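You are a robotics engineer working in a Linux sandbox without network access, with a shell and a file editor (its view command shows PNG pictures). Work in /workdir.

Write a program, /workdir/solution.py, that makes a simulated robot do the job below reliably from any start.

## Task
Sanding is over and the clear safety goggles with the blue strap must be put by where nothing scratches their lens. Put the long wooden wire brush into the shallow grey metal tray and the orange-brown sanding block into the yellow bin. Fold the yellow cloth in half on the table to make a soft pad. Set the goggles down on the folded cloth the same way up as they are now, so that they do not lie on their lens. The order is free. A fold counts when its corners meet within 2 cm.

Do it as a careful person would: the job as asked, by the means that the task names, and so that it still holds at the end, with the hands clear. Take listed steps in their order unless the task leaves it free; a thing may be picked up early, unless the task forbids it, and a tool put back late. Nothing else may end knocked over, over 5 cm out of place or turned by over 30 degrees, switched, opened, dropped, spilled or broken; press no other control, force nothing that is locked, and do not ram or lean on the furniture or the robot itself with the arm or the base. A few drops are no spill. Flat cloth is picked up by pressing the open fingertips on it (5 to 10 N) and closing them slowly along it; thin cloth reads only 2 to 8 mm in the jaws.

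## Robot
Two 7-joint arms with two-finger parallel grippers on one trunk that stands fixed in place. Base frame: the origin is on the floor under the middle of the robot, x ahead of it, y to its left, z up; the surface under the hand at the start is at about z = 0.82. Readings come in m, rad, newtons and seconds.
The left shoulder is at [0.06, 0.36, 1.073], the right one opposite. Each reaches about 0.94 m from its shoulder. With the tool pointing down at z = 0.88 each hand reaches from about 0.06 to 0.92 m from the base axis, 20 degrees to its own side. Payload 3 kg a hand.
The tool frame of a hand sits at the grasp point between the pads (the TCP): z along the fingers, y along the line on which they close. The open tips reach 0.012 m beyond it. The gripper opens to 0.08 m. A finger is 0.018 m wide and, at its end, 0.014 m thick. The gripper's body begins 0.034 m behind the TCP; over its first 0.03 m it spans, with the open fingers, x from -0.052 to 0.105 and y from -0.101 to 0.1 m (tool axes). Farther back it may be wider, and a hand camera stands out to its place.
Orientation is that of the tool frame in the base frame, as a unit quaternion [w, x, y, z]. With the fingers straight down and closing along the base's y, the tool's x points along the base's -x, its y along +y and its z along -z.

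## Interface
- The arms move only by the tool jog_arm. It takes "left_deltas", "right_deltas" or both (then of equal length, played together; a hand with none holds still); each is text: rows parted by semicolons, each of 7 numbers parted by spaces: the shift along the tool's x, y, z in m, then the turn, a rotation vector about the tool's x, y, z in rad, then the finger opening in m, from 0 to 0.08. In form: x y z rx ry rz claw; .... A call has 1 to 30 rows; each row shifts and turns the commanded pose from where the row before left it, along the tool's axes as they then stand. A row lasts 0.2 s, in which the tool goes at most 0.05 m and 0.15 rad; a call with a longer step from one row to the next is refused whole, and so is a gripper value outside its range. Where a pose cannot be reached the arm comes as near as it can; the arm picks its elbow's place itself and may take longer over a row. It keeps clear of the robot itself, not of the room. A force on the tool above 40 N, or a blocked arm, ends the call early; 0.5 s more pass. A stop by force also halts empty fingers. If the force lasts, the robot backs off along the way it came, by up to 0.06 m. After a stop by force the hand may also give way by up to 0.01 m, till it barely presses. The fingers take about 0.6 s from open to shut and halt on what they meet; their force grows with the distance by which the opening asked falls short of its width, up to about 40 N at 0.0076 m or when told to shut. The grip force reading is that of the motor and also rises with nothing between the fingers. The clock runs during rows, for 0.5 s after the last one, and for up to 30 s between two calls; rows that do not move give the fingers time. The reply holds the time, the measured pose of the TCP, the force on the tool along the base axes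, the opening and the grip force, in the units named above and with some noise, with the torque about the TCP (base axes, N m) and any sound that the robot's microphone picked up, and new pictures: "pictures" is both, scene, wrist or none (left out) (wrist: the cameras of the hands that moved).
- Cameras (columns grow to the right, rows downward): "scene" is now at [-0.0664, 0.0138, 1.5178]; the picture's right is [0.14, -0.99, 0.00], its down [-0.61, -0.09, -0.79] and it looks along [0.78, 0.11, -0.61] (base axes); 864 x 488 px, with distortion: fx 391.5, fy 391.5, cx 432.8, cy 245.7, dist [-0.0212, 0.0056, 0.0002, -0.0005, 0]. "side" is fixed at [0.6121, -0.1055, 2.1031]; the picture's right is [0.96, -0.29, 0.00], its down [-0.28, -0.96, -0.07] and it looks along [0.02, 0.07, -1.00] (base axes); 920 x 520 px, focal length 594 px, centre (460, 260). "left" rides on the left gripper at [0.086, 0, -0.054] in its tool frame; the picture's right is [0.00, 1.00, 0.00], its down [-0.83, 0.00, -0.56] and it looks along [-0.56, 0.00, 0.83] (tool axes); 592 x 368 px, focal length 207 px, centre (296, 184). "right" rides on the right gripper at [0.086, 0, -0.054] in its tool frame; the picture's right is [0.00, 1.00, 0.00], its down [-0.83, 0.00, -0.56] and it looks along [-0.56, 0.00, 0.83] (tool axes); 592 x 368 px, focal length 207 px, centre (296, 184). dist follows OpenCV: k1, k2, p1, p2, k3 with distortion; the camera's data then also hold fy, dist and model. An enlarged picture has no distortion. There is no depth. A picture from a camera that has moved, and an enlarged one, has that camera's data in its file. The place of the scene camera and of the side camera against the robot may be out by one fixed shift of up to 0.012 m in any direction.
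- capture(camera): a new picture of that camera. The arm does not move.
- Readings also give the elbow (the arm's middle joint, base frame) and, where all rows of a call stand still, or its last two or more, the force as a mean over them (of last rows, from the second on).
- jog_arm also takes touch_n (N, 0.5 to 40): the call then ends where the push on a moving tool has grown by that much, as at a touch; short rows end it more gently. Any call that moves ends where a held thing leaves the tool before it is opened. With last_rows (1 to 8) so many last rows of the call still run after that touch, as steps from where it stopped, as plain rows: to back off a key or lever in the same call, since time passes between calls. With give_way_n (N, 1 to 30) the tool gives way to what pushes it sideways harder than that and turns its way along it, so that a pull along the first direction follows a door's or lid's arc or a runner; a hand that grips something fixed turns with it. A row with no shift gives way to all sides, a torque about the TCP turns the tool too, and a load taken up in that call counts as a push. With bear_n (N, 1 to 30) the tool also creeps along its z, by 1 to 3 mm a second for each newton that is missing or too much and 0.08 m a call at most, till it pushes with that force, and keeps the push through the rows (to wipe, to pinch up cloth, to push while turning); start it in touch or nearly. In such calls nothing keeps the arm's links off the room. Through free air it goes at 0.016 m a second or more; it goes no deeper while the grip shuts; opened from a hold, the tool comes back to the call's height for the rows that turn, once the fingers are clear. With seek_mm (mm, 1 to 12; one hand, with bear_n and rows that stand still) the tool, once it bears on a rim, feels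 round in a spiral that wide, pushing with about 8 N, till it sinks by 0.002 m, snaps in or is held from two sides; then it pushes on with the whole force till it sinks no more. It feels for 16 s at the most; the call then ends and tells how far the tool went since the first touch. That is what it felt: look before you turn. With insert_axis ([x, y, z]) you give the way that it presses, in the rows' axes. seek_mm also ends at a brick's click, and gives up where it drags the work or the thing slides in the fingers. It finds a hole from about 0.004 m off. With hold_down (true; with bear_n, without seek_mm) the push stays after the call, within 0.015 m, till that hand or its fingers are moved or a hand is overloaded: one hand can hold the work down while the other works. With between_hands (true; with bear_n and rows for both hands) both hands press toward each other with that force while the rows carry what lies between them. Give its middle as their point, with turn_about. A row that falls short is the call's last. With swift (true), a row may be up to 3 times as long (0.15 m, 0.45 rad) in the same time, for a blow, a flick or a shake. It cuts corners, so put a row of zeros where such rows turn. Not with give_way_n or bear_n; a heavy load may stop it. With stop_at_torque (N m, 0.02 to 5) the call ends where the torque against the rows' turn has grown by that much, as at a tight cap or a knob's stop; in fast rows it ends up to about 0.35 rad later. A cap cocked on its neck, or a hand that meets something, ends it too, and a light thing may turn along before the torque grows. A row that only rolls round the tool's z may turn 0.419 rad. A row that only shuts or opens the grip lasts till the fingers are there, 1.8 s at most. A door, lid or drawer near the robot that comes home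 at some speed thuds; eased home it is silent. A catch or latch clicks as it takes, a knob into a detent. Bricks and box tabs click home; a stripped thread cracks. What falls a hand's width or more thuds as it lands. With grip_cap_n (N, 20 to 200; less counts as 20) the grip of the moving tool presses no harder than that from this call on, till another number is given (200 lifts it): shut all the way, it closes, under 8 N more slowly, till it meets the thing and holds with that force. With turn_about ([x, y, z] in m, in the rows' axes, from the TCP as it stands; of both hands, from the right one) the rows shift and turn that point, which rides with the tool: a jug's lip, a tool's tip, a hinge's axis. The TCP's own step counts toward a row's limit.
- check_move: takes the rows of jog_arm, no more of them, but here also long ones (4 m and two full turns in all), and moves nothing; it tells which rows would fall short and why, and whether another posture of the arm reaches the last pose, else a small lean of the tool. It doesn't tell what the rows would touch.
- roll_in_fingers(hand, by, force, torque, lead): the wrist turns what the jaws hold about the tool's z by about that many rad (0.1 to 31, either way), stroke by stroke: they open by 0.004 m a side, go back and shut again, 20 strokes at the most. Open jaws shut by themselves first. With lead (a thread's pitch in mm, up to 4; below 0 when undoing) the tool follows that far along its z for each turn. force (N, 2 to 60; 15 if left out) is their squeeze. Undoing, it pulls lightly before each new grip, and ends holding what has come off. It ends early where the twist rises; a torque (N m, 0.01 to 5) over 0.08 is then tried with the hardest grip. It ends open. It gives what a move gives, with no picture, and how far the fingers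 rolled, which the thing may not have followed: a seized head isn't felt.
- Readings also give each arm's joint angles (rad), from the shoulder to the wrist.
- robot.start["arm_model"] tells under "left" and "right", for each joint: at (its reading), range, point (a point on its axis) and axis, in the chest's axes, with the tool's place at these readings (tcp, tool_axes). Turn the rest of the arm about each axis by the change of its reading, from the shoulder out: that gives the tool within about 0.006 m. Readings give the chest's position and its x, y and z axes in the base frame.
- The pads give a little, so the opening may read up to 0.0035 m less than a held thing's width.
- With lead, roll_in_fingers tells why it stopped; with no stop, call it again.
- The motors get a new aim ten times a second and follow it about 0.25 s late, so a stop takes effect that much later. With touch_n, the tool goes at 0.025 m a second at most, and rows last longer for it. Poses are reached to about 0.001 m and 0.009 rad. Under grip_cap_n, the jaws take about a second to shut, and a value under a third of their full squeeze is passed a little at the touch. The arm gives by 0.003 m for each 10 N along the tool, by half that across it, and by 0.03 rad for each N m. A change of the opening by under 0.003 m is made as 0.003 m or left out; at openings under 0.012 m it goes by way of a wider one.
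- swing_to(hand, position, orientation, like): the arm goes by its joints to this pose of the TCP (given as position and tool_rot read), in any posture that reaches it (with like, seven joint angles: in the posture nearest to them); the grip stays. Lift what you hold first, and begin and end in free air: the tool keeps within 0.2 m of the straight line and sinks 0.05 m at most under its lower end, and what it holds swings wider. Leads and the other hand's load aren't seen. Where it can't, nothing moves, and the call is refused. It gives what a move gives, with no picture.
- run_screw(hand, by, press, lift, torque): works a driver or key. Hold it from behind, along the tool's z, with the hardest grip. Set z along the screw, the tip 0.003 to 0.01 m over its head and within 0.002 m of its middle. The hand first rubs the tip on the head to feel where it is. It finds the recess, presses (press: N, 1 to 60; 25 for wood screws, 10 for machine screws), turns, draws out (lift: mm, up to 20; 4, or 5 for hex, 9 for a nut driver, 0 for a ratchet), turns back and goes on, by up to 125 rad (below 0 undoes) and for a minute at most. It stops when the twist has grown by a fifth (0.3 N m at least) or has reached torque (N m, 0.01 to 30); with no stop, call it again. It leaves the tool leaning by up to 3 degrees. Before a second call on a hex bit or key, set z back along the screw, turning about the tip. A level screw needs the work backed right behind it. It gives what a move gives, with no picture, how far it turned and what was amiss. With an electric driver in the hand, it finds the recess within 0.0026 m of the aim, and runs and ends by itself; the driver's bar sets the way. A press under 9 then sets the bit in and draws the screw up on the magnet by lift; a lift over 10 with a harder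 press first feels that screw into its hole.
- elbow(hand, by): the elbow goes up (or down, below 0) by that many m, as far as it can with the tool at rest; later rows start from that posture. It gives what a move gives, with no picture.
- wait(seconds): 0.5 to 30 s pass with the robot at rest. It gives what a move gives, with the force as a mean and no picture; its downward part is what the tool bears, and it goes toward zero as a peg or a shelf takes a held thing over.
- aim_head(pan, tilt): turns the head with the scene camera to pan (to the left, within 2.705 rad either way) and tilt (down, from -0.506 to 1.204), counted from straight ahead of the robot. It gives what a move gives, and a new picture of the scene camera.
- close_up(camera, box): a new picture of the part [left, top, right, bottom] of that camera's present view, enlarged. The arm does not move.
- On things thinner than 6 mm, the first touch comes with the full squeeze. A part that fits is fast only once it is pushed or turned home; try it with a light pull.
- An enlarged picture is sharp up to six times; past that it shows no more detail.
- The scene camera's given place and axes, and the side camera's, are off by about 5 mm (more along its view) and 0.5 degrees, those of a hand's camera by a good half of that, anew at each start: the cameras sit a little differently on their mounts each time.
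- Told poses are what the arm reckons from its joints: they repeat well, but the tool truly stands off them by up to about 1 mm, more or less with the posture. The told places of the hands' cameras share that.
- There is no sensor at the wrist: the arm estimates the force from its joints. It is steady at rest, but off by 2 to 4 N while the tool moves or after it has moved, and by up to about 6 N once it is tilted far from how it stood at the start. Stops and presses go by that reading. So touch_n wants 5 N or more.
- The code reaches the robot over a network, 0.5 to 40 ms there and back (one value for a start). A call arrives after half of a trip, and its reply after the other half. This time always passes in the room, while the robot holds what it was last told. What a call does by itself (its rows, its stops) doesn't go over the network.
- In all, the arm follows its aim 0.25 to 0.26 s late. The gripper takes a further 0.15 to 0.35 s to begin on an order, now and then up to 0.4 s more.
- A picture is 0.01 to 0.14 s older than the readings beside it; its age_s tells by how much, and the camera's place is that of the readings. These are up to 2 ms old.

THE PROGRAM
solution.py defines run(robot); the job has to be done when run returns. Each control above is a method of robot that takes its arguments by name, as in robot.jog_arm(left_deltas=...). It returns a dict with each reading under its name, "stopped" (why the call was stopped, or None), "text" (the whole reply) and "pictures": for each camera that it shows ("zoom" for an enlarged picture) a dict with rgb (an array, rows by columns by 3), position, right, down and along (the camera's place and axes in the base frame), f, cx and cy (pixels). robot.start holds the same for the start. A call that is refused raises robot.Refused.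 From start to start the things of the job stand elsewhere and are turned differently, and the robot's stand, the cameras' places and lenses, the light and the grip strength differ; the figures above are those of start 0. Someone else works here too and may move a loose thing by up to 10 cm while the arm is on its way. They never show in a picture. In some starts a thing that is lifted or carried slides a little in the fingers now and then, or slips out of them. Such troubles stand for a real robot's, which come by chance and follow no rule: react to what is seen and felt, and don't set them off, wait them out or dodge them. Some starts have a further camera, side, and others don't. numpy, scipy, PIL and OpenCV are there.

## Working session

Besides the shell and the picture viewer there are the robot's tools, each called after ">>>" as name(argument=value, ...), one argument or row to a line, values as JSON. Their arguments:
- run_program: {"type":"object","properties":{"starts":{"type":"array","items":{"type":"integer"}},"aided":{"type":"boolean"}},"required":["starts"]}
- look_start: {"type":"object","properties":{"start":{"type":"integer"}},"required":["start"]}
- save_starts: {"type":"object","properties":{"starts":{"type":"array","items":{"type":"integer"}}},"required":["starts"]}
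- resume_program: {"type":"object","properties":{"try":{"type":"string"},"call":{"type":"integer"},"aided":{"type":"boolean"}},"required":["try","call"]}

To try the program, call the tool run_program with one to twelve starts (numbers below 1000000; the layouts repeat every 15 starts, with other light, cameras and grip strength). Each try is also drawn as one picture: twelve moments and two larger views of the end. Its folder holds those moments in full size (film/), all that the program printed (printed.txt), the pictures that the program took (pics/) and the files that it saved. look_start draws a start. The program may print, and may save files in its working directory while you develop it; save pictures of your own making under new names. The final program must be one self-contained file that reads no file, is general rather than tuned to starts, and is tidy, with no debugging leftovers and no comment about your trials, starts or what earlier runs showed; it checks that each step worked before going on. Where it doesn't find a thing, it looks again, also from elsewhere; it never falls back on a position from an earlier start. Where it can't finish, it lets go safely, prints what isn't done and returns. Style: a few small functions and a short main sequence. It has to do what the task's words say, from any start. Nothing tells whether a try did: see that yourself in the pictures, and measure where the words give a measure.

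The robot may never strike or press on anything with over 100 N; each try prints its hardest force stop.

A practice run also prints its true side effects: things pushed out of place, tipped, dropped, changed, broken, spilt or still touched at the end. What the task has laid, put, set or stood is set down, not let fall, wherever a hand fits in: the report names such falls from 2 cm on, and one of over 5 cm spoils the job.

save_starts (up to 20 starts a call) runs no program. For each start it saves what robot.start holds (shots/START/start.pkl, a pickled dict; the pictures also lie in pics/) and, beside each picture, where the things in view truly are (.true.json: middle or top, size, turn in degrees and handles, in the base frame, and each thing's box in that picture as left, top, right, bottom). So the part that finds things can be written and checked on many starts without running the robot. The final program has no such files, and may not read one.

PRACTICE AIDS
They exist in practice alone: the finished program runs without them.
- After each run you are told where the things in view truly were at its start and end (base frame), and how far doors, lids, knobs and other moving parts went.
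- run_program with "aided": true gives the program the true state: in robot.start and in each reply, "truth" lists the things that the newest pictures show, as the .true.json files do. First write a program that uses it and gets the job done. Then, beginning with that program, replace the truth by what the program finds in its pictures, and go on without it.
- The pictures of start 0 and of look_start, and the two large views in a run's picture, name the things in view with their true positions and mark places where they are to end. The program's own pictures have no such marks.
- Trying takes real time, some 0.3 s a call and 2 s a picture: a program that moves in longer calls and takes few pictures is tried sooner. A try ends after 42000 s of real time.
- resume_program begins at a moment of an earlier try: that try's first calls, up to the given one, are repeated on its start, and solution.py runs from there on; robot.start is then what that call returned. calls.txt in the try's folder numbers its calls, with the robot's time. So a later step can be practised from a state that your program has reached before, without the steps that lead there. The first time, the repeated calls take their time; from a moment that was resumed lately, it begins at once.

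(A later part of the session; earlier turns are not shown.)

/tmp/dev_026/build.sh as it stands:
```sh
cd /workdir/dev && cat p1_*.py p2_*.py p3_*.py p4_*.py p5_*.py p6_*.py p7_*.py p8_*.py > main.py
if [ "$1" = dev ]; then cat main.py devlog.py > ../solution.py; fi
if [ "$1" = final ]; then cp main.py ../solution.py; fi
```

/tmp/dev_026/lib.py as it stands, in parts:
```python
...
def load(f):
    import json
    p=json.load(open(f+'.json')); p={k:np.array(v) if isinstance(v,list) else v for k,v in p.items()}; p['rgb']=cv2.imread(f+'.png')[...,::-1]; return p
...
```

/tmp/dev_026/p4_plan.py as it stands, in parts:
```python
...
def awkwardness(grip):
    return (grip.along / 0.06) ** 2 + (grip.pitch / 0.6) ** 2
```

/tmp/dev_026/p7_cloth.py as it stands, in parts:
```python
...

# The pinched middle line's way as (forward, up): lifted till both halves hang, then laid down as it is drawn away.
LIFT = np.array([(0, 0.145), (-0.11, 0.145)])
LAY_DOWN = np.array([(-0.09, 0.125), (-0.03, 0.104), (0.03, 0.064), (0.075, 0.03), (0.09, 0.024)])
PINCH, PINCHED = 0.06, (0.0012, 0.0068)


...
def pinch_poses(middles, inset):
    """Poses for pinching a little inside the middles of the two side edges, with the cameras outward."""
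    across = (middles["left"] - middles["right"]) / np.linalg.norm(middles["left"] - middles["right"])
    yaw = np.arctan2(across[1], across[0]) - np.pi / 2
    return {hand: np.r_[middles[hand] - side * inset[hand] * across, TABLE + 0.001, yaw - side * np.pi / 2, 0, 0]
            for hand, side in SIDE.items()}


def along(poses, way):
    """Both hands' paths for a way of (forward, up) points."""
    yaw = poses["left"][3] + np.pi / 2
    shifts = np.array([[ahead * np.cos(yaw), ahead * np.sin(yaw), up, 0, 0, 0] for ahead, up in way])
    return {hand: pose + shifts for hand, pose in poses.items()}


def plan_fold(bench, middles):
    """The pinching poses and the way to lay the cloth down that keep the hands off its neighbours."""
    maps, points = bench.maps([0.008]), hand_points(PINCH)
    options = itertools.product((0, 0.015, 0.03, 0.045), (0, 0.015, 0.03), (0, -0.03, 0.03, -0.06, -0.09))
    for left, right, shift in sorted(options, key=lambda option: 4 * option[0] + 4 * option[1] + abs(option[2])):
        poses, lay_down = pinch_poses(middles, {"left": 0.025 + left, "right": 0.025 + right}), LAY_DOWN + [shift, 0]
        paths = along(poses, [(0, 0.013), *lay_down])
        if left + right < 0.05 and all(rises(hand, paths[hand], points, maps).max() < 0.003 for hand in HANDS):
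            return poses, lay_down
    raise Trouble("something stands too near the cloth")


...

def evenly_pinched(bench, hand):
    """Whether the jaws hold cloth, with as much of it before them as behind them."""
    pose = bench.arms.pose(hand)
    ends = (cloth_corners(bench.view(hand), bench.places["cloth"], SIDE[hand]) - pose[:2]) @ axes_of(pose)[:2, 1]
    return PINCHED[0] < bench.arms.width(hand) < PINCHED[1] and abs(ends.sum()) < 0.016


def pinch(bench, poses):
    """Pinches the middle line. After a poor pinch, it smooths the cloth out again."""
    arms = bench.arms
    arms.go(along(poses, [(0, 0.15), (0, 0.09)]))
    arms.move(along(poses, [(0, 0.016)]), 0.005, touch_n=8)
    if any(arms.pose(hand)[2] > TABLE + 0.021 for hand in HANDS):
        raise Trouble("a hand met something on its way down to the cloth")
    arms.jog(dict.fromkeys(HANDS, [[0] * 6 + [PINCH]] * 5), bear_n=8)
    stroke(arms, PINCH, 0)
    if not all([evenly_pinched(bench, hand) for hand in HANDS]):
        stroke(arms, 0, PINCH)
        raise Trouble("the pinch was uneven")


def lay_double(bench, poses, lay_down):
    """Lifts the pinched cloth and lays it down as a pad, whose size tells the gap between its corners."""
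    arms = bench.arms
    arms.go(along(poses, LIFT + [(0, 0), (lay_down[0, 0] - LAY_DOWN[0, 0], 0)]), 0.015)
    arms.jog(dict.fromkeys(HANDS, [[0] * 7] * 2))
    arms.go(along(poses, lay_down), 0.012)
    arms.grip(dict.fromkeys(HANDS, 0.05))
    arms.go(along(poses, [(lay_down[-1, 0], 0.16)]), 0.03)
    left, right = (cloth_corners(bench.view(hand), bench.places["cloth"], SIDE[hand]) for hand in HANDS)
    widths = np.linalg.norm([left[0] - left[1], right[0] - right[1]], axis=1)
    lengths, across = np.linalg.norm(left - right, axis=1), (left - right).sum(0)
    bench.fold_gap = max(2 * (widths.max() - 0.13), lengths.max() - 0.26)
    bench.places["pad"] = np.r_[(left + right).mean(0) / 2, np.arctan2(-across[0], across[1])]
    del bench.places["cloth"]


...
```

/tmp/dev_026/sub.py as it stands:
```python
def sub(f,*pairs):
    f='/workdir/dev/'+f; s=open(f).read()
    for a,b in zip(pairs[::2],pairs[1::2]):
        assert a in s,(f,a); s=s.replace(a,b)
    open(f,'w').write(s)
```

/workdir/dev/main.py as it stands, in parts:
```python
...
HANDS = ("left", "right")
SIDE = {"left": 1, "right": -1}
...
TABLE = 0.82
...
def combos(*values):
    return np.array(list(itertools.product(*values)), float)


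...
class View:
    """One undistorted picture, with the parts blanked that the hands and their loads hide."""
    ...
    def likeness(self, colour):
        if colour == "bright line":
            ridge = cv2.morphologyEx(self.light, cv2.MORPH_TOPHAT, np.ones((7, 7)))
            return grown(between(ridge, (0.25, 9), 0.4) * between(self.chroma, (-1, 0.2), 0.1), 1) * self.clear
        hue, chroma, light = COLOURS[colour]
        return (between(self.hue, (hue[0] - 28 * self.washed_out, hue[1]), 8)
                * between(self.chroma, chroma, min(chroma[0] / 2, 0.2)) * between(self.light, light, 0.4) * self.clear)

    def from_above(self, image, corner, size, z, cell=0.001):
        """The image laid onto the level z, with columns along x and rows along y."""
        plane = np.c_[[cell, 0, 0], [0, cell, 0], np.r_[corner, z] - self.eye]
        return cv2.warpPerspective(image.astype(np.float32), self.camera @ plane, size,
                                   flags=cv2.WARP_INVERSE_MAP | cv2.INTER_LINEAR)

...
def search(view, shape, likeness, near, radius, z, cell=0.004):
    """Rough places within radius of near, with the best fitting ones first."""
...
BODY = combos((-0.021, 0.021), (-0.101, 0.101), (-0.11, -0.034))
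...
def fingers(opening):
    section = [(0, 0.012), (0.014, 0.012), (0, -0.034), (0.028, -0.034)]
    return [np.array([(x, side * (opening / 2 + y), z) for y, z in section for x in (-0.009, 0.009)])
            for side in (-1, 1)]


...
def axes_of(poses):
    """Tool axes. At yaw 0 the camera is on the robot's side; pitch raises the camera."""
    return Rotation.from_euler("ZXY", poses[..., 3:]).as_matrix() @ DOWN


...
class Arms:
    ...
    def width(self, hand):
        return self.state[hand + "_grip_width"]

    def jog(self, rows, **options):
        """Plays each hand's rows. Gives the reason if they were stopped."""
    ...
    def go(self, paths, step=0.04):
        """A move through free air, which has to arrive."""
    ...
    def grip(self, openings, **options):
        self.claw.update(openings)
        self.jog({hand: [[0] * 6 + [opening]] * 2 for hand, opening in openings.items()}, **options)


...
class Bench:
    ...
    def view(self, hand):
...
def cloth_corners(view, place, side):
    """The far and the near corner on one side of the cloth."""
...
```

>>> run_program(
  starts=[15,16,18,19,21,23,26,29],
  aided=true,
)

```text
start 15: the program ran to its end; ended at 170 s after 79 calls; force stops 0; side effects: none; picture: runs/031_start15/film.png
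truly, at the start (base frame, m): wire brush middle [0.852, 0.223, 0.839], turned 51.0 degrees; silver plug tray top [0.644, -0.3, 0.824], turned 90.0 degrees; sanding block middle [0.88, -0.091, 0.837], turned -30.0 degrees; parts bin middle [0.896, -0.365, 0.87], turned -157.0 degrees; polishing cloth middle [0.599, 0.032, 0.821], its own corners [[0.732, -0.105, 0.821], [0.736, 0.156, 0.821], [0.473, 0.163, 0.821], [0.469, -0.098, 0.821]], 100% lying open; body repair table top top [0.71, -0.2, 0.82], turned 90.0 degrees; safety goggles middle [0.609, 0.33, 0.857], turned 111.0 degrees; plug tray middle [0.644, -0.3, 0.837], turned 90.0 degrees
truly, at the end (base frame, m): wire brush middle [0.852, 0.223, 0.839], turned 51.0 degrees; silver plug tray top [0.644, -0.3, 0.824], turned 90.0 degrees; sanding block middle [0.88, -0.091, 0.837], turned -30.0 degrees; parts bin middle [0.896, -0.365, 0.87], turned -157.0 degrees; polishing cloth middle [0.643, 0.03, 0.823], its own corners [[0.583, -0.105, 0.821], [0.584, 0.156, 0.821], [0.583, 0.16, 0.823], [0.587, -0.099, 0.823]], 56% lying open; body repair table top top [0.71, -0.2, 0.82], turned 90.0 degrees; safety goggles middle [0.609, 0.33, 0.857], turned 111.0 degrees; plug tray middle [0.644, -0.3, 0.837], turned 90.0 degrees; wheel weight middle [0.86, -0.293, 0.827], turned -145.0 degrees; wheel weight middle [0.905, -0.267, 0.827], turned -146.0 degrees; wheel weight middle [0.881, -0.33, 0.827], turned -156.0 degrees; wheel weight middle [0.923, -0.31, 0.827], turned -169.0 degrees; felt pad middle [0.9, 0.43, 0.84], turned -180.0 degrees

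start 16: the program ran to its end; ended at 169 s after 79 calls; force stops 0; side effects: none; picture: runs/031_start16/film.png
truly, at the start (base frame, m): wire brush middle [0.892, 0.23, 0.839], turned -37.0 degrees; silver plug tray top [0.665, -0.3, 0.824], turned 90.0 degrees; sanding block middle [0.83, 0.042, 0.837], turned 47.0 degrees; parts bin middle [0.888, -0.324, 0.87], turned 28.0 degrees; polishing cloth middle [0.599, 0.032, 0.821], its own corners [[0.732, -0.105, 0.821], [0.736, 0.156, 0.821], [0.473, 0.163, 0.821], [0.469, -0.098, 0.821]], 100% lying open; body repair table top top [0.71, -0.2, 0.82], turned 90.0 degrees; safety goggles middle [0.661, 0.373, 0.857], turned -26.0 degrees; plug tray middle [0.665, -0.3, 0.837], turned 90.0 degrees
truly, at the end (base frame, m): wire brush middle [0.892, 0.23, 0.839], turned -37.0 degrees; silver plug tray top [0.665, -0.3, 0.824], turned 90.0 degrees; sanding block middle [0.83, 0.042, 0.837], turned 47.0 degrees; parts bin middle [0.888, -0.324, 0.87], turned 28.0 degrees; polishing cloth middle [0.607, 0.03, 0.823], its own corners [[0.545, -0.102, 0.821], [0.552, 0.157, 0.821], [0.545, 0.158, 0.823], [0.546, -0.1, 0.823]], 56% lying open; body repair table top top [0.71, -0.2, 0.82], turned 90.0 degrees; safety goggles middle [0.661, 0.373, 0.857], turned -26.0 degrees; plug tray middle [0.665, -0.3, 0.837], turned 90.0 degrees; wheel weight middle [0.866, -0.381, 0.827], turned 16.0 degrees; wheel weight middle [0.906, -0.357, 0.827], turned 29.0 degrees; felt pad middle [0.9, 0.43, 0.84], turned -180.0 degrees; wheel weight middle [0.931, -0.392, 0.827], turned 40.0 degrees; wheel weight middle [0.888, -0.422, 0.827], turned 39.0 degrees

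start 18: the program ran to its end; ended at 171 s after 79 calls; force stops 0; side effects: none; picture: runs/031_start18/film.png
truly, at the start (base frame, m): wire brush middle [0.829, 0.208, 0.839], turned 75.0 degrees; silver plug tray top [0.5, -0.275, 0.824], turned 90.0 degrees; sanding block middle [0.871, -0.073, 0.837], turned 163.0 degrees; parts bin middle [0.784, -0.283, 0.87], turned -79.0 degrees; polishing cloth middle [0.549, 0.082, 0.821], its own corners [[0.682, -0.055, 0.821], [0.686, 0.206, 0.821], [0.423, 0.213, 0.821], [0.419, -0.048, 0.821]], 100% lying open; body repair table top top [0.66, -0.15, 0.82], turned 90.0 degrees; safety goggles middle [0.533, 0.397, 0.857], turned 134.0 degrees; plug tray middle [0.5, -0.275, 0.837], turned 90.0 degrees; wheel weight middle [0.691, -0.253, 0.827], turned -69.0 degrees; wheel weight middle [0.736, -0.245, 0.827], turned -91.0 degrees; wheel weight middle [0.706, -0.303, 0.827], turned -67.0 degrees; wheel weight middle [0.747, -0.29, 0.827], turned -78.0 degrees
truly, at the end (base frame, m): wire brush middle [0.829, 0.208, 0.839], turned 75.0 degrees; silver plug tray top [0.5, -0.275, 0.824], turned 90.0 degrees; sanding block middle [0.871, -0.073, 0.837], turned 163.0 degrees; parts bin middle [0.784, -0.283, 0.87], turned -79.0 degrees; polishing cloth middle [0.556, 0.079, 0.823], its own corners [[0.497, -0.054, 0.821], [0.497, 0.202, 0.821], [0.495, 0.209, 0.823], [0.496, -0.05, 0.822]], 56% lying open; body repair table top top [0.66, -0.15, 0.82], turned 90.0 degrees; safety goggles middle [0.533, 0.397, 0.857], turned 134.0 degrees; wheel weight middle [0.691, -0.253, 0.827], turned -69.0 degrees; wheel weight middle [0.736, -0.245, 0.827], turned -91.0 degrees; wheel weight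 middle [0.706, -0.303, 0.827], turned -67.0 degrees; wheel weight middle [0.747, -0.29, 0.827], turned -78.0 degrees; plug tray middle [0.5, -0.275, 0.837], turned 90.0 degrees; felt pad middle [0.85, 0.48, 0.84], turned -180.0 degrees

start 19: the program ran to its end; ended at 169 s after 79 calls; force stops 0; side effects: none; picture: runs/031_start19/film.png
truly, at the start (base frame, m): wire brush middle [0.853, 0.219, 0.839], turned 27.0 degrees; silver plug tray top [0.617, -0.25, 0.824], turned 90.0 degrees; sanding block middle [0.762, 0.037, 0.837], turned 141.0 degrees; parts bin middle [0.828, -0.401, 0.87], turned -20.0 degrees; polishing cloth middle [0.549, 0.082, 0.821], its own corners [[0.682, -0.055, 0.821], [0.686, 0.206, 0.821], [0.423, 0.213, 0.821], [0.419, -0.048, 0.821]], 100% lying open; body repair table top top [0.66, -0.15, 0.82], turned 90.0 degrees; safety goggles middle [0.459, 0.414, 0.857], turned -143.0 degrees; plug tray middle [0.617, -0.25, 0.837], turned 90.0 degrees; felt pad middle [0.85, 0.48, 0.84], turned -180.0 degrees
truly, at the end (base frame, m): wire brush middle [0.853, 0.219, 0.839], turned 27.0 degrees; silver plug tray top [0.617, -0.25, 0.824], turned 90.0 degrees; sanding block middle [0.762, 0.037, 0.837], turned 141.0 degrees; parts bin middle [0.828, -0.401, 0.87], turned -20.0 degrees; polishing cloth middle [0.598, 0.082, 0.823], its own corners [[0.536, -0.052, 0.821], [0.54, 0.209, 0.821], [0.541, 0.212, 0.822], [0.536, -0.046, 0.823]], 56% lying open; safety goggles middle [0.459, 0.414, 0.857], turned -143.0 degrees; plug tray middle [0.617, -0.25, 0.837], turned 90.0 degrees; felt pad middle [0.85, 0.48, 0.84], turned -180.0 degrees; wheel weight middle [0.771, -0.423, 0.827], turned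 -32.0 degrees

start 21: the program ran to its end; ended at 168 s after 80 calls; force stops 0; side effects: none; picture: runs/031_start21/film.png
truly, at the start (base frame, m): wire brush middle [0.933, 0.144, 0.839], turned -174.0 degrees; silver plug tray top [0.596, -0.3, 0.824], turned 90.0 degrees; sanding block middle [0.813, 0.016, 0.837], turned -146.0 degrees; parts bin middle [0.827, -0.309, 0.87], turned 41.0 degrees; polishing cloth middle [0.599, 0.032, 0.821], its own corners [[0.732, -0.105, 0.821], [0.736, 0.156, 0.821], [0.473, 0.163, 0.821], [0.469, -0.098, 0.821]], 100% lying open; body repair table top top [0.71, -0.2, 0.82], turned 90.0 degrees; safety goggles middle [0.51, 0.365, 0.857], turned 17.0 degrees; plug tray middle [0.596, -0.3, 0.837], turned 90.0 degrees; wheel weight middle [0.819, -0.369, 0.827], turned 29.0 degrees; wheel weight middle [0.852, -0.337, 0.827], turned 42.0 degrees; wheel weight middle [0.849, -0.404, 0.827], turned 52.0 degrees; wheel weight middle [0.884, -0.366, 0.827], turned 53.0 degrees
truly, at the end (base frame, m): wire brush middle [0.933, 0.144, 0.839], turned -174.0 degrees; silver plug tray top [0.596, -0.3, 0.824], turned 90.0 degrees; sanding block middle [0.813, 0.016, 0.837], turned -146.0 degrees; parts bin middle [0.827, -0.309, 0.87], turned 41.0 degrees; polishing cloth middle [0.649, 0.035, 0.823], its own corners [[0.592, -0.1, 0.821], [0.592, 0.159, 0.821], [0.585, 0.162, 0.823], [0.592, -0.096, 0.822]], 53% lying open; body repair table top top [0.71, -0.2, 0.82], turned 90.0 degrees; safety goggles middle [0.51, 0.365, 0.857], turned 17.0 degrees; plug tray middle [0.596, -0.3, 0.837], turned 90.0 degrees; wheel weight middle [0.852, -0.337, 0.827], turned 42.0 degrees; wheel weight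 middle [0.819, -0.369, 0.827], turned 29.0 degrees; wheel weight middle [0.884, -0.366, 0.827], turned 53.0 degrees; felt pad middle [0.9, 0.43, 0.84], turned -180.0 degrees; wheel weight middle [0.849, -0.404, 0.827], turned 52.0 degrees

start 23: the program ran to its end; ended at 170 s after 79 calls; force stops 0; side effects: none; picture: runs/031_start23/film.png
truly, at the start (base frame, m): wire brush middle [0.737, 0.155, 0.839], turned -39.0 degrees; silver plug tray top [0.581, -0.2, 0.824], turned 90.0 degrees; sanding block middle [0.743, -0.036, 0.837], turned -134.0 degrees; parts bin middle [0.784, -0.284, 0.87], turned -177.0 degrees; polishing cloth middle [0.499, 0.131, 0.821], its own corners [[0.632, -0.005, 0.821], [0.636, 0.255, 0.821], [0.373, 0.262, 0.821], [0.369, 0.002, 0.821]], 100% lying open; body repair table top top [0.61, -0.1, 0.82], turned 90.0 degrees; safety goggles middle [0.595, 0.431, 0.857], turned -178.0 degrees; plug tray middle [0.581, -0.2, 0.837], turned 90.0 degrees; wheel weight middle [0.774, -0.204, 0.827], turned -165.0 degrees; wheel weight middle [0.781, -0.246, 0.827], turned -176.0 degrees; felt pad middle [0.8, 0.53, 0.84], turned -180.0 degrees
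truly, at the end (base frame, m): wire brush middle [0.737, 0.155, 0.839], turned -40.0 degrees; silver plug tray top [0.581, -0.2, 0.824], turned 90.0 degrees; sanding block middle [0.743, -0.036, 0.837], turned -134.0 degrees; parts bin middle [0.784, -0.284, 0.87], turned -177.0 degrees; polishing cloth middle [0.547, 0.131, 0.823], its own corners [[0.484, -0.003, 0.821], [0.49, 0.257, 0.821], [0.49, 0.261, 0.823], [0.488, 0.002, 0.823]], 56% lying open; body repair table top top [0.61, -0.1, 0.82], turned 90.0 degrees; safety goggles middle [0.595, 0.431, 0.857], turned -178.0 degrees; plug tray middle [0.581, -0.2, 0.837], turned 90.0 degrees; wheel weight middle [0.774, -0.204, 0.827], turned -165.0 degrees; wheel weight middle [0.825, -0.195, 0.827], turned -166.0 degrees; wheel weight middle [0.781, -0.246, 0.827], turned -176.0 degrees; wheel weight middle [0.828, -0.241, 0.827], turned 172.0 degrees; felt pad middle [0.8, 0.53, 0.84], turned -180.0 degrees

start 26: the program ran to its end; ended at 169 s after 79 calls; force stops 0; side effects: none; picture: runs/031_start26/film.png
truly, at the start (base frame, m): wire brush middle [0.891, 0.02, 0.839], turned -163.0 degrees; silver plug tray top [0.686, -0.4, 0.824], turned 90.0 degrees; sanding block middle [0.926, -0.196, 0.837], turned -177.0 degrees; parts bin middle [0.898, -0.417, 0.87], turned 92.0 degrees; polishing cloth middle [0.599, -0.068, 0.821], its own corners [[0.732, -0.205, 0.821], [0.736, 0.056, 0.821], [0.473, 0.063, 0.821], [0.469, -0.198, 0.821]], 100% lying open; body repair table top top [0.71, -0.3, 0.82], turned 90.0 degrees; safety goggles middle [0.64, 0.264, 0.857], turned -12.0 degrees; plug tray middle [0.686, -0.4, 0.837], turned 90.0 degrees; felt pad middle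 [0.9, 0.33, 0.84], turned -180.0 degrees
truly, at the end (base frame, m): wire brush middle [0.891, 0.02, 0.839], turned -163.0 degrees; silver plug tray top [0.686, -0.4, 0.824], turned 90.0 degrees; sanding block middle [0.926, -0.196, 0.837], turned -177.0 degrees; parts bin middle [0.898, -0.417, 0.87], turned 92.0 degrees; polishing cloth middle [0.609, -0.067, 0.823], its own corners [[0.55, -0.201, 0.821], [0.556, 0.06, 0.821], [0.547, 0.062, 0.823], [0.545, -0.197, 0.822]], 55% lying open; body repair table top top [0.71, -0.3, 0.82], turned 90.0 degrees; safety goggles middle [0.64, 0.264, 0.857], turned -12.0 degrees; plug tray middle [0.686, -0.4, 0.837], turned 90.0 degrees; wheel weight middle [0.936, -0.415, 0.827], turned 93.0 degrees; felt pad middle [0.9, 0.33, 0.84], turned -180.0 degrees; wheel weight middle [0.978, -0.408, 0.827], turned 105.0 degrees; wheel weight middle [0.94, -0.461, 0.827], turned 81.0 degrees; wheel weight middle [0.987, -0.459, 0.827], turned 103.0 degrees

start 29: the program ran to its end; ended at 169 s after 79 calls; force stops 0; side effects: none; picture: runs/031_start29/film.png
truly, at the start (base frame, m): wire brush middle [0.892, 0.08, 0.839], turned -159.0 degrees; silver plug tray top [0.559, -0.35, 0.824], turned 90.0 degrees; sanding block middle [0.741, -0.166, 0.837], turned -83.0 degrees; parts bin middle [0.829, -0.418, 0.87], turned 156.0 degrees; polishing cloth middle [0.549, -0.018, 0.821], its own corners [[0.682, -0.155, 0.821], [0.686, 0.106, 0.821], [0.423, 0.113, 0.821], [0.419, -0.148, 0.821]], 100% lying open; body repair table top top [0.66, -0.25, 0.82], turned 90.0 degrees; safety goggles middle [0.521, 0.272, 0.857], turned -148.0 degrees; plug tray middle [0.559, -0.35, 0.837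], turned 90.0 degrees
truly, at the end (base frame, m): wire brush middle [0.892, 0.08, 0.839], turned -159.0 degrees; silver plug tray top [0.559, -0.35, 0.824], turned 90.0 degrees; sanding block middle [0.741, -0.166, 0.837], turned -83.0 degrees; parts bin middle [0.829, -0.418, 0.87], turned 156.0 degrees; polishing cloth middle [0.598, -0.019, 0.823], its own corners [[0.536, -0.152, 0.821], [0.54, 0.108, 0.821], [0.539, 0.11, 0.823], [0.54, -0.149, 0.823]], 55% lying open; body repair table top top [0.66, -0.25, 0.82], turned 90.0 degrees; safety goggles middle [0.521, 0.272, 0.857], turned -148.0 degrees; plug tray middle [0.559, -0.35, 0.837], turned 90.0 degrees; wheel weight middle [0.857, -0.342, 0.827], turned 168.0 degrees; wheel weight middle [0.844, -0.383, 0.827], turned 157.0 degrees; wheel weight middle [0.906, -0.357, 0.827], turned 167.0 degrees; felt pad middle [0.85, 0.38, 0.84], turned -180.0 degrees; wheel weight middle [0.887, -0.4, 0.827], turned 145.0 degrees
```

```bash
cd /workdir; cat > dev/a_lay.py <<'EOF'
import sys,glob,pickle,collections; sys.path.insert(0,'/workdir/dev')
from main import *
G=collections.defaultdict(list); M=[]
for f in sorted(glob.glob(f'/workdir/runs/{sys.argv[1]}_*/lay.pkl')):
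    for i,o in enumerate(pickle.load(open(f,'rb'))):
        G[o['name']+('0' if i==0 else '')].append(max(o['laid']))
        for h,g in zip(('right','left'),o['laid']):
            p=o['pose'][h]; hid=[p[:3]+part@axes_of(p).T for part in [BODY]+fingers(o['w'][h])]
            v=View(o['pics'][h],o['grey'][h],hid)
            e=(cloth_corners(v,o['place'],SIDE[h])-p[:2])@axes_of(p)[:2,1]*SIDE[h]
            M.append((g,round(e[0]*1000),round(e[1]*1000),o['name'],f.split('/')[3][4:],i,h))
for k in sorted(G): print(k,sorted(G[k]))
A=np.array([m[:3] for m in M]); ok=A[:,0]<=8
print('good: far',np.percentile(A[ok,1],[0,2,50,98,100]),'near',np.percentile(A[ok,2],[0,2,50,98,100]))
for m in sorted(M,reverse=True):
    if m[0]>10: print(m)
EOF
python3 dev/a_lay.py 031
```

```text
old [4, 4, 5, 5, 5, 5, 5, 5, 5, 5, 5, 6, 6, 6, 8, 10]
oldS [6, 6, 7, 7, 7, 8, 8, 8, 8, 8, 8, 9, 9, 9, 9, 10]
oldT [4, 5, 5, 5, 5, 5, 6, 8, 8, 8, 10, 14, 14, 17, 27, 29]
roll [4, 4, 5, 5, 5, 5, 5, 5, 6, 6, 6, 6, 6, 7, 7, 7]
roll0 [3, 4, 4, 5, 5, 5, 5, 5]
rollS [7, 7, 8, 9, 9, 9, 9, 9, 9, 9, 9, 10, 10, 10, 10, 11]
rollT [4, 4, 5, 5, 5, 5, 5, 5, 5, 6, 7, 7, 7, 8, 8, 15]
good: far [-13. -12.  -4.   7.   9.] near [-117.   -113.44 -106.    -99.    -98.  ]
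(29, 17, -102, np.str_('oldT'), 'start23', 4, 'left')
(27, 11, -104, np.str_('oldT'), 'start23', 7, 'left')
(22, 17, -94, np.str_('oldT'), 'start23', 7, 'right')
(21, 15, -93, np.str_('oldT'), 'start23', 4, 'right')
(17, 5, -95, np.str_('oldT'), 'start16', 11, 'right')
(15, 20, -109, np.str_('rollT'), 'start29', 5, 'left')
(14, -1, -111, np.str_('oldT'), 'start21', 6, 'left')
(14, -2, -111, np.str_('oldT'), 'start21', 7, 'left')
(12, -2, -106, np.str_('oldT'), 'start16', 11, 'left')
(11, -11, -108, np.str_('rollS'), 'start29', 10, 'right')
```

```bash
cd /workdir/dev; cat > /tmp/fix2.py <<'EOF'
import sys; sys.path.insert(0,'/workdir/dev')
from sub import sub
sub('p7_cloth.py',
'''# The pinched middle line's way as (forward, up): lifted till both halves hang, then laid down as it is drawn away.
LIFT = np.array([(0, 0.145), (-0.11, 0.145)])
LAY_DOWN = np.array([(-0.09, 0.125), (-0.03, 0.104), (0.03, 0.064), (0.075, 0.03), (0.09, 0.024)])
PINCH, PINCHED = 0.06, (0.0012, 0.0068)
''','''# The pinched middle line's way as (forward, up, tilt): held up so that both halves hang, then laid down
# as it is drawn away, with the fingertips tilted back so that the cloth trails behind them.
LAY_DOWN = np.array([(-0.11, 0.145, 0), (-0.09, 0.125, 0.5), (-0.03, 0.104, 0.6), (0.03, 0.064, 0.5),
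                     (0.075, 0.03, 0.25), (0.09, 0.024, 0)])
PINCH, PINCHED, TRAIL = 0.06, (0.0012, 0.0068), 0.11
''',
'''    """Both hands' paths for a way of (forward, up) points."""
    yaw = poses["left"][3] + np.pi / 2
    shifts = np.array([[ahead * np.cos(yaw), ahead * np.sin(yaw), up, 0, 0, 0] for ahead, up in way])
    return {hand: pose + shifts for hand, pose in poses.items()}
''','''    """Both hands' paths for a way of (forward, up, tilt) points."""
    yaw = poses["left"][3] + np.pi / 2
    return {hand: pose + [(ahead * np.cos(yaw), ahead * np.sin(yaw), up, 0, -SIDE[hand] * tilt, 0)
                          for ahead, up, tilt in way] for hand, pose in poses.items()}
''',
'''    options = itertools.product((0, 0.015, 0.03, 0.045), (0, 0.015, 0.03), (0, -0.03, 0.03, -0.06, -0.09))
    for left, right, shift in sorted(options, key=lambda option: 4 * option[0] + 4 * option[1] + abs(option[2])):
        poses, lay_down = pinch_poses(middles, {"left": 0.025 + left, "right": 0.025 + right}), LAY_DOWN + [shift, 0]
        paths = along(poses, [(0, 0.013), *lay_down])
''','''    options = combos((0, 0.015, 0.03, 0.045), (0, 0.015, 0.03), (0, -0.03, 0.03, -0.06, -0.09), (0, 0.5, 1))
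    for left, right, shift, less_tilt in options[np.argsort(abs(options) @ [4, 4, 1, 0.1], kind="stable")]:
        poses = pinch_poses(middles, {"left": 0.025 + left, "right": 0.025 + right})
        lay_down = LAY_DOWN * [1, 1, 1 - less_tilt] + [shift, 0, 0]
        paths = along(poses, [(0, 0.013, 0), *lay_down[1:]])
''',
'''def evenly_pinched(bench, hand):
    """Whether the jaws hold cloth, with as much of it before them as behind them."""
    pose = bench.arms.pose(hand)
    ends = (cloth_corners(bench.view(hand), bench.places["cloth"], SIDE[hand]) - pose[:2]) @ axes_of(pose)[:2, 1]
    return PINCHED[0] < bench.arms.width(hand) < PINCHED[1] and abs(ends.sum()) < 0.016
''','''def cloth_ahead(bench, hand):
    """How much farther the cloth reaches before these jaws than behind them."""
    pose, corners = bench.arms.pose(hand), cloth_corners(bench.view(hand), bench.places["cloth"], SIDE[hand])
    return SIDE[hand] * np.sum((corners - pose[:2]) @ axes_of(pose)[:2, 1])
''',
'''[(0, 0.15), (0, 0.09)]''','''[(0, 0.15, 0), (0, 0.09, 0)]''',
'''[(0, 0.016)]''','''[(0, 0.016, 0)]''',
'''    if not all([evenly_pinched(bench, hand) for hand in HANDS]):
''','''    if not all(PINCHED[0] < arms.width(hand) < PINCHED[1] and abs(cloth_ahead(bench, hand)) < 0.016 for hand in HANDS):
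''',
'''    """Lifts the pinched cloth and lays it down as a pad, whose size tells the gap between its corners."""
    arms = bench.arms
    arms.go(along(poses, LIFT + [(0, 0), (lay_down[0, 0] - LAY_DOWN[0, 0], 0)]), 0.015)
    arms.jog(dict.fromkeys(HANDS, [[0] * 7] * 2))
    arms.go(along(poses, lay_down), 0.012)
    arms.grip(dict.fromkeys(HANDS, 0.05))
    arms.go(along(poses, [(lay_down[-1, 0], 0.16)]), 0.03)
''','''    """Lifts the pinched cloth and lays it down, anew if it buckles. The pad's size tells how its corners meet."""
    arms = bench.arms
    for _ in range(4):
        arms.go(along(poses, [lay_down[0] * [0, 1, 0], lay_down[0]]), 0.015)
        arms.jog(dict.fromkeys(HANDS, [[0] * 7] * 2))
        arms.go(along(poses, lay_down[1:]), 0.012)
        buckle = TRAIL + max(cloth_ahead(bench, hand) for hand in HANDS)
        if buckle < 0.013:
            break
    arms.grip(dict.fromkeys(HANDS, 0.05))
    arms.go(along(poses, [(lay_down[-1, 0], 0.16, 0)]), 0.03)
''',
'''max(2 * (widths.max() - 0.13), lengths.max() - 0.26)''','''max(buckle, 2 * (widths.max() - 0.13), lengths.max() - 0.26)''')
EOF
python3 /tmp/fix2.py; sh build.sh; cat >> a_lay.py <<'EOF'
S=A[:,1]+A[:,2]+110
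print('buckle, good ends',np.percentile(S[ok],[0,2,50,90,95,98,100]),'share>=13',(S[ok]>=13).mean())
print('buckle vs gap',[(int(g),int(s)) for g,s in zip(A[:,0],S) if g>10])
import json
from PIL import Image
for f in ('028_start15/pics/121_left','028_start15/pics/122_right','029_start15/pics/127_left','029_start15/pics/128_right','029_start15/pics/132_left','029_start15/pics/133_right'):
    d=json.load(open(f'/workdir/runs/{f}.json')); d['rgb']=np.array(Image.open(f'/workdir/runs/{f}.png').convert('RGB')); h=f.split('_')[-1]
    g=pickle.load(open('/workdir/runs/031_start15/lay.pkl','rb'))[0]; p=g['pose'][h]; d0=g['pics'][h]
    p=p.copy(); p[:3]+=np.array(d['position'])-d0['position']; d={**d0,**{k:d[k] for k in ('rgb','position','right','down','along')}}
    v=View(d,g['grey'][h],[p[:3]+part@axes_of(p).T for part in [BODY]+fingers(.0025)])
    print(f,round(110+1000*np.sum((cloth_corners(v,g['place'],SIDE[h])-p[:2])@axes_of(p)[:2,1])*SIDE[h]))
EOF
cd ..; python3 dev/a_lay.py 031 | tail -8; cat dev/t_plan.py; sed -n 1,60p dev/t_near.py
```

```text
buckle, good ends [-14.   -10.44   1.     8.     9.1   12.44  15.  ] share>=13 0.0223463687150838
buckle vs gap [(17, 20), (12, 2), (14, -2), (14, -3), (21, 32), (29, 25), (22, 33), (27, 17), (15, 21), (11, -9)]
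028_start15/pics/121_left 27
028_start15/pics/122_right -5
029_start15/pics/127_left 11
029_start15/pics/128_right 0
029_start15/pics/132_left -11
029_start15/pics/133_right 6
import sys,time; sys.path.insert(0,'/workdir/dev')
from data import *
def mk(s):
    class R: start=pickle.load(open(f'/workdir/shots/{s}/start.pkl','rb'))
    b=Bench(R); T=things(s)
    b.places={n:true_place(T[k]) for n,k in NAMES.items()}
    views=[x[2] for x in shots([s])]
    b.true_far=T['body repair table top']['top'][0]+0.308; b.seen_far=far_edge_of(views); b.far_edge=b.true_far-0.005
    b.map_fixtures(views)
    return b
def f(p): return f"{p.cost:4.1f} {p.grip.hand[0]} s{p.grip.along*1000:3.0f} ypr {np.degrees(wrapped(p.pose[[3,5,4]])).round()} z{(p.pose[2]-TABLE)*1000:3.0f} r{stretch(p.grip.hand,p.pose):.3f}"
def sim(b,name):
    out=[]
    for k in range(4):
        t0=time.time()
        try:
            p=plan_taking(b,name); h=p.grip.hand; dt=time.time()-t0
            if p.grip.handle is FINGERTIPS:
                way=p.spot[:2]-b.places[name][:2]; b.places[name]=b.places[name]+[*way,0]
                out.append(f'DRAG {f(p)} by {way.round(3)}'); continue
            b.held[h]=Load(name,p.grip,p.pose[2]-TABLE-HANDLES[name].height,[],[])
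            q=plan_putting(b,h,p.relay)
        except Trouble as e: out.append(str(e)); b.held={}; break
        out.append(f'take {f(p)} -> {"goal" if p.relay is None else "RELAY "+str(q.spot[:2].round(2))} {f(q)} ({dt:.1f}s)'); b.held={}; b.places[name]=q.spot[:3]
        if p.relay is None: break
    return out
if __name__=='__main__':
  for s in eval(sys.argv[1]):
    b=mk(s); print('==',s,'far err',b.seen_far and round(b.seen_far-b.true_far,3))
    for name in (sys.argv[2].split(',') if len(sys.argv)>2 else ('block','brush','goggles')):
        if name=='goggles': c=b.places.pop('cloth'); b.places['pad']=c+[0.05,0,0]; b.names[0]='pad'
        for o in sim(b,name): print('  ',name[:5],o)
"""Block at random places close to the bin: is there a way to the goal?"""
import sys,collections; sys.path.insert(0,'/workdir/dev')
from t_plan import *
def samples(b,n,rng,shape):
    out=[]; binp=b.places['bin']
    others=[o for o in b.places if o not in('block','cloth')]
    taken=np.float32(b.fixtures>TABLE+0.01)
    for o in others: fill(taken,(np.vstack(b.parts(o))[:,:2]-MAP_CORNER)/MAP_CELL)
    onlybin=np.zeros_like(taken); fill(onlybin,(np.vstack(b.parts('bin'))[:,:2]-MAP_CORNER)/MAP_CELL)
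    room=cv2.distanceTransform(np.uint8(taken==0),cv2.DIST_L2,5)*MAP_CELL; rb=cv2.distanceTransform(np.uint8(onlybin==0),cv2.DIST_L2,5)*MAP_CELL
    pts=box_points(shape)
    while len(out)<n:
        p=np.r_[binp[:2]+rng.uniform(-.25,.25,2),rng.uniform(0,np.pi)]; P=placed(pts,p)
        if room[map_cells(P)].min()>0.002 and rb[map_cells(P)].min()<0.05 and P[:,0].max()<b.far_edge and p[1]>binp[1]-0.05: out.append((p,rb[map_cells(P)].min()))
    return out
def simulate(b,name):
    out=[]
    for k in range(6):
        try:
            p=plan_taking(b,name); h=p.grip.hand
            if p.grip.handle is FINGERTIPS:
                way=p.spot[:2]-b.places[name][:2]
                b.places[name]=b.places[name]+[*way[:2],0]; out.append(f'drag({np.degrees(wrapped(p.pose[[3,5,4]])).round().astype(int).tolist()},{(way[:2]*1000).round().astype(int).tolist()})'); continue
            b.held[h]=Load(name,p.grip,p.pose[2]-TABLE-p.grip.handle.height,[],[])
            q=plan_putting(b,h,p.relay)
        except Trouble as e: b.held={}; return False,out+[str(e)]
        b.held={}; b.places[name]=q.spot[:3]; out.append('goal' if p.relay is None else 'relay')
        if p.relay is None: return True,out
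    return False,out
if __name__=='__main__':
    tot=collections.Counter()
    for s in eval(sys.argv[1]):
        b=mk(s); rng=np.random.default_rng(s); shape=TOPPLED['block'][0] if len(sys.argv)>3 else SHAPES['block']; b.shapes['block']=shape
        for p,gap in samples(b,int(sys.argv[2]),rng,shape):
            b.places['block']=p.copy(); t0=time.time(); ok,out=simulate(b,'block'); tot[ok]+=1
            if not ok or any('drag' in o for o in out): print(s,p.round(3),f'gap {gap*1000:.0f}',ok,*out,f'{time.time()-t0:.0f}s',flush=True)
    print(tot)
```

```bash
cd /workdir; cat > /tmp/b_lay.py <<'EOF'
import sys,glob,pickle,json; sys.path.insert(0,'/workdir/dev')
from main import *
from PIL import Image
def meas(pic,grey,p,place,h):
    v=View(pic,grey,[p[:3]+part@axes_of(p).T for part in [BODY]+fingers(.0025)])
    e=(cloth_corners(v,place,SIDE[h])-p[:2])@axes_of(p)[:2,1]*SIDE[h]*1000
    corner=p[:2]-0.1; y=v.from_above(v.likeness('yellow'),corner,(200,200),TABLE+0.001)>0.4
    P=(corner+0.001*np.argwhere(y)[:,::-1]-p[:2]); fw=P@axes_of(p)[:2,1]*SIDE[h]; out=P@axes_of(p)[:2,0]
    return round(e[0]),round(e[1]),round(e.sum()+110),int(((fw>0.006)&(out>-0.01)&(fw<.04)).sum())
M=[]
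for f in sorted(glob.glob('/workdir/runs/031_*/lay.pkl')):
    for o in pickle.load(open(f,'rb')):
        for h,g in zip(('right','left'),o['laid']): M.append((g,*meas(o['pics'][h],o['grey'][h],o['pose'][h],o['place'],h),o['name'] in('roll','old')))
A=np.array(M); ok=(A[:,0]<=10)&(A[:,5]==1)
print(ok.sum(),np.percentile(A[ok,1:5],[0,50,90,97,100],axis=0).T); print(A[A[:,0]>13,:5])
for f in ('028_start15/pics/121_left','029_start15/pics/127_left','029_start15/pics/132_left'):
    d=json.load(open(f'/workdir/runs/{f}.json')); d['rgb']=np.array(Image.open(f'/workdir/runs/{f}.png').convert('RGB')); h='left'
    g=pickle.load(open('/workdir/runs/031_start15/lay.pkl','rb'))[0]; p=g['pose'][h].copy(); d0=g['pics'][h]
    p[:3]+=np.array(d['position'])-d0['position']; print(f,meas({**d0,**{k:d[k] for k in ('rgb','position','right','down','along')}},g['grey'][h],p,g['place'],h))
EOF
python3 /tmp/b_lay.py; sed -i "s/; b.names\[0\]='pad'//" dev/t_plan.py; python3 dev/t_plan.py 'range(15)' brush | cut -c1-150
```

```text
80 [[ -13.     -3.5     5.      7.      8.  ]
 [-117.   -105.   -100.    -99.    -98.  ]
 [ -13.      1.      8.     12.26   14.  ]
 [   0.      0.     56.9    84.63  101.  ]]
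[[  17    5  -95   20    7]
 [  14   -1 -111   -3    0]
 [  14   -2 -111   -2    0]
 [  21   15  -93   33  204]
 [  29   17 -102   26  215]
 [  22   17  -94   33  219]
 [  27   11 -104   17  104]
 [  15   20 -109   21  191]]
028_start15/pics/121_left (13, -96, 27, 154)
029_start15/pics/127_left (2, -101, 11, 14)
029_start15/pics/132_left (-8, -113, -11, 0)
== 0 far err -0.006
   brush take  3.5 l s-53 ypr [ 51. -15.   0.] z 25 r0.671 -> goal  2.6 l s-53 ypr [-90. -15.   8.] z 29 r0.702 (0.1s)
== 1 far err -0.008
   brush take  6.8 l s-53 ypr [-37. -15.   0.] z 25 r0.665 -> goal  4.8 l s-53 ypr [-78. -15.   8.] z 32 r0.707 (0.1s)
== 2 far err -0.006
   brush take  4.0 l s-80 ypr [-35. -15.   0.] z 25 r0.613 -> goal  2.0 l s-80 ypr [-90. -15.   8.] z 31 r0.683 (0.1s)
== 3 far err -0.004
   brush take  0.9 l s  0 ypr [-105.  -15.    8.] z 25 r0.675 -> goal  0.4 l s  0 ypr [-114.  -15.    0.] z 29 r0.660 (0.1s)
== 4 far err -0.014
   brush take  0.9 l s  0 ypr [ 27. -15.   0.] z 25 r0.679 -> goal  0.7 l s  0 ypr [-66. -15.   0.] z 29 r0.692 (0.1s)
== 5 far err 0.002
   brush take  0.5 l s  0 ypr [ 26. -15.   0.] z 25 r0.644 -> goal  0.4 l s  0 ypr [-66. -15.   0.] z 29 r0.660 (0.1s)
== 6 far err -0.012
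   brush take  4.3 l s 53 ypr [  5. -15.  -8.] z 25 r0.707 -> goal  1.6 l s 53 ypr [-90. -15.   8.] z 29 r0.669 (0.1s)
== 7 far err -0.008
   brush take  0.4 l s  0 ypr [-73.   0.   0.] z 25 r0.628 -> goal  0.4 l s  0 ypr [-114.    0.    0.] z 29 r0.633 (0.2s)
== 8 far err -0.004
   brush take  0.4 l s  0 ypr [-39.   0.   0.] z 25 r0.620 -> goal  0.4 l s  0 ypr [-114.    0.    0.] z 29 r0.677 (0.2s)
== 9 far err -0.012
   brush take  0.5 l s  0 ypr [ -8. -15.   0.] z 25 r0.648 -> goal  0.4 l s  0 ypr [-66. -15.   0.] z 29 r0.661 (0.1s)
== 10 far err -0.002
   brush take  0.4 l s  0 ypr [-88.   0.   0.] z 25 r0.638 -> goal  0.4 l s  0 ypr [-114.    0.    0.] z 29 r0.623 (0.2s)
== 11 far err -0.01
   brush take  3.7 r s 80 ypr [-163.   24.    0.] z 25 r0.675 -> goal  1.2 r s 80 ypr [90. 24.  0.] z 29 r0.551 (0.1s)
== 12 far err -0.002
   brush take  1.7 l s  0 ypr [-82. -15.   8.] z 25 r0.697 -> goal  0.4 l s  0 ypr [-114.  -15.    0.] z 29 r0.602 (0.1s)
== 13 far err -0.016
   brush take  2.6 l s-53 ypr [-14. -15.   0.] z 25 r0.628 -> goal  1.6 l s-53 ypr [-90. -15.   8.] z 29 r0.685 (0.1s)
== 14 far err -0.003
   brush take  3.6 l s 53 ypr [ 21. -15.  -8.] z 25 r0.697 -> goal  1.6 l s 53 ypr [-90. -15.   8.] z 29 r0.683 (0.1s)
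```

```bash
cd /workdir; sed -i 's/if buckle < 0.013:/if buckle < 0.01:/' dev/p7_cloth.py; python3 - <<'EOF'
import re,glob,numpy as np
for f in sorted(glob.glob('/workdir/runs/0*/log.txt')):
    run=f.split('/')[3]
    if int(run[:3]) not in (13,14,15,16,17,18,19,27): continue
    L=open(f).read().splitlines(); name=None; goal=None; n=0
    for i,l in enumerate(L):
        m=re.search(r"take done \['(\w+)'",l)
        if m: name=m[1]; start=re.search(r'x\d+ (\S+) (\S+) (\S+) ypr',L[i-1]).groups()
        m=re.search(r'plan_putting cost \S+ \w+ s(-?\d+) (\S+) (\S+) (\S+)',l)
        if m: goal=np.array(m.groups()[1:],float); s=m[1]
        if re.search(r'(put|carry) TROUBLE.*slip',l):
            at=[re.search(r'x(\d+) (\S+) (\S+) (\S+) ypr',x) for x in L[i-3:i]]; at=[a for a in at if a]
            if not at: continue
            p=np.array(at[-1].groups()[1:],float); row=re.search(r'row (\d+)',' '.join(L[i-3:i]))
            print(run,name,'s',s,'from start',round(np.linalg.norm(p[:2]-np.array(start[:2],float))),'to goal',round(np.linalg.norm(p[:2]-goal[:2])),'z',int(p[2]),'row',row and row[1],'of',at[-1][1])
EOF
grep -h "plan_putting" runs/0{1[4-9],2}*/log.txt | awk '{for(i=1;i<=NF;i++) if($i=="ypr") print $(i-1)}' | sort -n | uniq -c | tr '\n' ';'
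```

```text
013_start28 goggles s 0 from start 76 to goal 1 z 916 row 4 of 14
016_start39 brush s 0 from start 507 to goal 1 z 904 row 4 of 9
017_start57 brush s 0 from start 48 to goal 505 z 932 row 7 of 26
018_start66 block s -24 from start 84 to goal 295 z 873 row 5 of 18
018_start67 brush s 0 from start 351 to goal 136 z 902 row 15 of 22
018_start67 goggles s 0 from start 160 to goal 297 z 912 row 11 of 28
018_start68 block s -36 from start 130 to goal 90 z 955 row 8 of 12
018_start69 block s 36 from start 61 to goal 193 z 920 row 6 of 19
018_start69 brush s 0 from start 121 to goal 386 z 870 row 7 of 24
018_start69 brush s 0 from start 88 to goal 319 z 870 row 6 of 21
018_start69 brush s 0 from start 47 to goal 339 z 870 row 4 of 20
018_start69 brush s 0 from start 46 to goal 328 z 870 row 4 of 20
018_start69 brush s 0 from start 95 to goal 270 z 902 row 6 of 18
019_start12 block s -36 from start 55 to goal 294 z 870 row 5 of 17
019_start14 block s 36 from start 59 to goal 175 z 931 row 4 of 12
019_start4 block s -36 from start 272 to goal 189 z 967 row 13 of 21
027_start15 block s -24 from start 115 to goal 175 z 951 row 7 of 16
027_start15 block s -36 from start 41 to goal 169 z 945 row 4 of 12
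027_start15 brush s -80 from start 189 to goal 215 z 870 row 11 of 22
027_start225 block s -24 from start 138 to goal 107 z 967 row 8 of 13
027_start30 block s -24 from start 70 to goal 18 z 869 row 6 of 9
027_start30 block s -24 from start 48 to goal 223 z 882 row 4 of 14
027_start30 goggles s 0 from start 49 to goal 330 z 910 row 4 of 18
027_start30 goggles s 0 from start 90 to goal 0 z 907 row None of 12
027_start30 goggles s 0 from start 114 to goal 271 z 910 row 6 of 18
027_start30 goggles s 0 from start 9 to goal 1 z 907 row None of 9
027_start30 goggles s 0 from start 71 to goal 317 z 910 row 4 of 18
027_start30 goggles s 0 from start 66 to goal 0 z 907 row None of 14
027_start30 goggles s 0 from start 76 to goal 288 z 911 row 4 of 17
027_start30 goggles s 0 from start 71 to goal 0 z 908 row None of 16
     10 842;     16 843;      7 844;     17 846;     33 847;     27 848;    109 849;     17 850;      4 851;      3 852;      9 853;      8 854;      3 855;      1 856;      2 858;      6 859;      2 860;      1 861;      2 863;      2 875;      6 879;      2 880;      4 881;      1 885;      2 886;      1 887;      7 889;     57 890;     17 891;
```

```bash
cd /workdir/dev; cat > /tmp/fix3.py <<'EOF'
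import sys; sys.path.insert(0,'/workdir/dev')
from sub import sub
sub('p4_plan.py',
'''    return (grip.along / 0.06) ** 2 + (grip.pitch / 0.6) ** 2
''','''    """A long thing that is gripped far off its middle may pivot in the jaws."""
    return (grip.along / 0.06) ** 2 + max(abs(grip.along) - 0.036, 0) / 0.0035 + (grip.pitch / 0.6) ** 2
''')
EOF
python3 /tmp/fix3.py; sh build.sh; cd ..; python3 dev/t_plan.py '[0,1,2,6,11,13,14]' brush | cut -c1-150
```

```text
== 0 far err -0.006
   brush take  6.8 l s-27 ypr [ 51. -15.   0.] z 25 r0.681 -> goal  6.4 l s-27 ypr [-78. -15.  16.] z 35 r0.704 (0.1s)
== 1 far err -0.008
   brush take  6.6 l s-27 ypr [-37. -15.   0.] z 25 r0.688 -> RELAY [0.58 0.2 ]  6.1 l s-27 ypr [  0. -15.   0.] z 25 r0.390 (0.6s)
   brush take  0.5 r s  0 ypr [-180.   12.    0.] z 25 r0.648 -> goal  0.4 r s  0 ypr [66. 12.  0.] z 29 r0.543 (0.3s)
== 2 far err -0.006
   brush take  3.0 l s  0 ypr [-35. -15.   0.] z 25 r0.689 -> RELAY [0.62 0.12]  2.7 l s  0 ypr [  0. -15.   0.] z 25 r0.480 (0.8s)
   brush take  0.4 r s  0 ypr [0. 0. 0.] z 25 r0.652 -> goal  0.4 r s  0 ypr [66.  0.  0.] z 29 r0.381 (0.3s)
== 6 far err -0.012
   brush take  9.2 l s 53 ypr [  5. -15.  -8.] z 25 r0.707 -> goal  1.6 l s 53 ypr [-90. -15.   8.] z 29 r0.669 (0.6s)
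== 11 far err -0.01
   brush take  6.5 r s 27 ypr [-163.   36.    0.] z 36 r0.703 -> goal  0.4 r s 27 ypr [114.  36.   0.] z 40 r0.490 (0.1s)
== 13 far err -0.016
   brush take  3.3 l s-27 ypr [-14. -15.   0.] z 25 r0.654 -> goal  2.9 l s-27 ypr [-66. -15.   0.] z 29 r0.710 (0.1s)
== 14 far err -0.003
   brush take  6.5 l s  0 ypr [-159.   36.    8.] z 38 r0.701 -> goal  0.9 l s  0 ypr [114.  36.   0.] z 42 r0.683 (0.1s)
```

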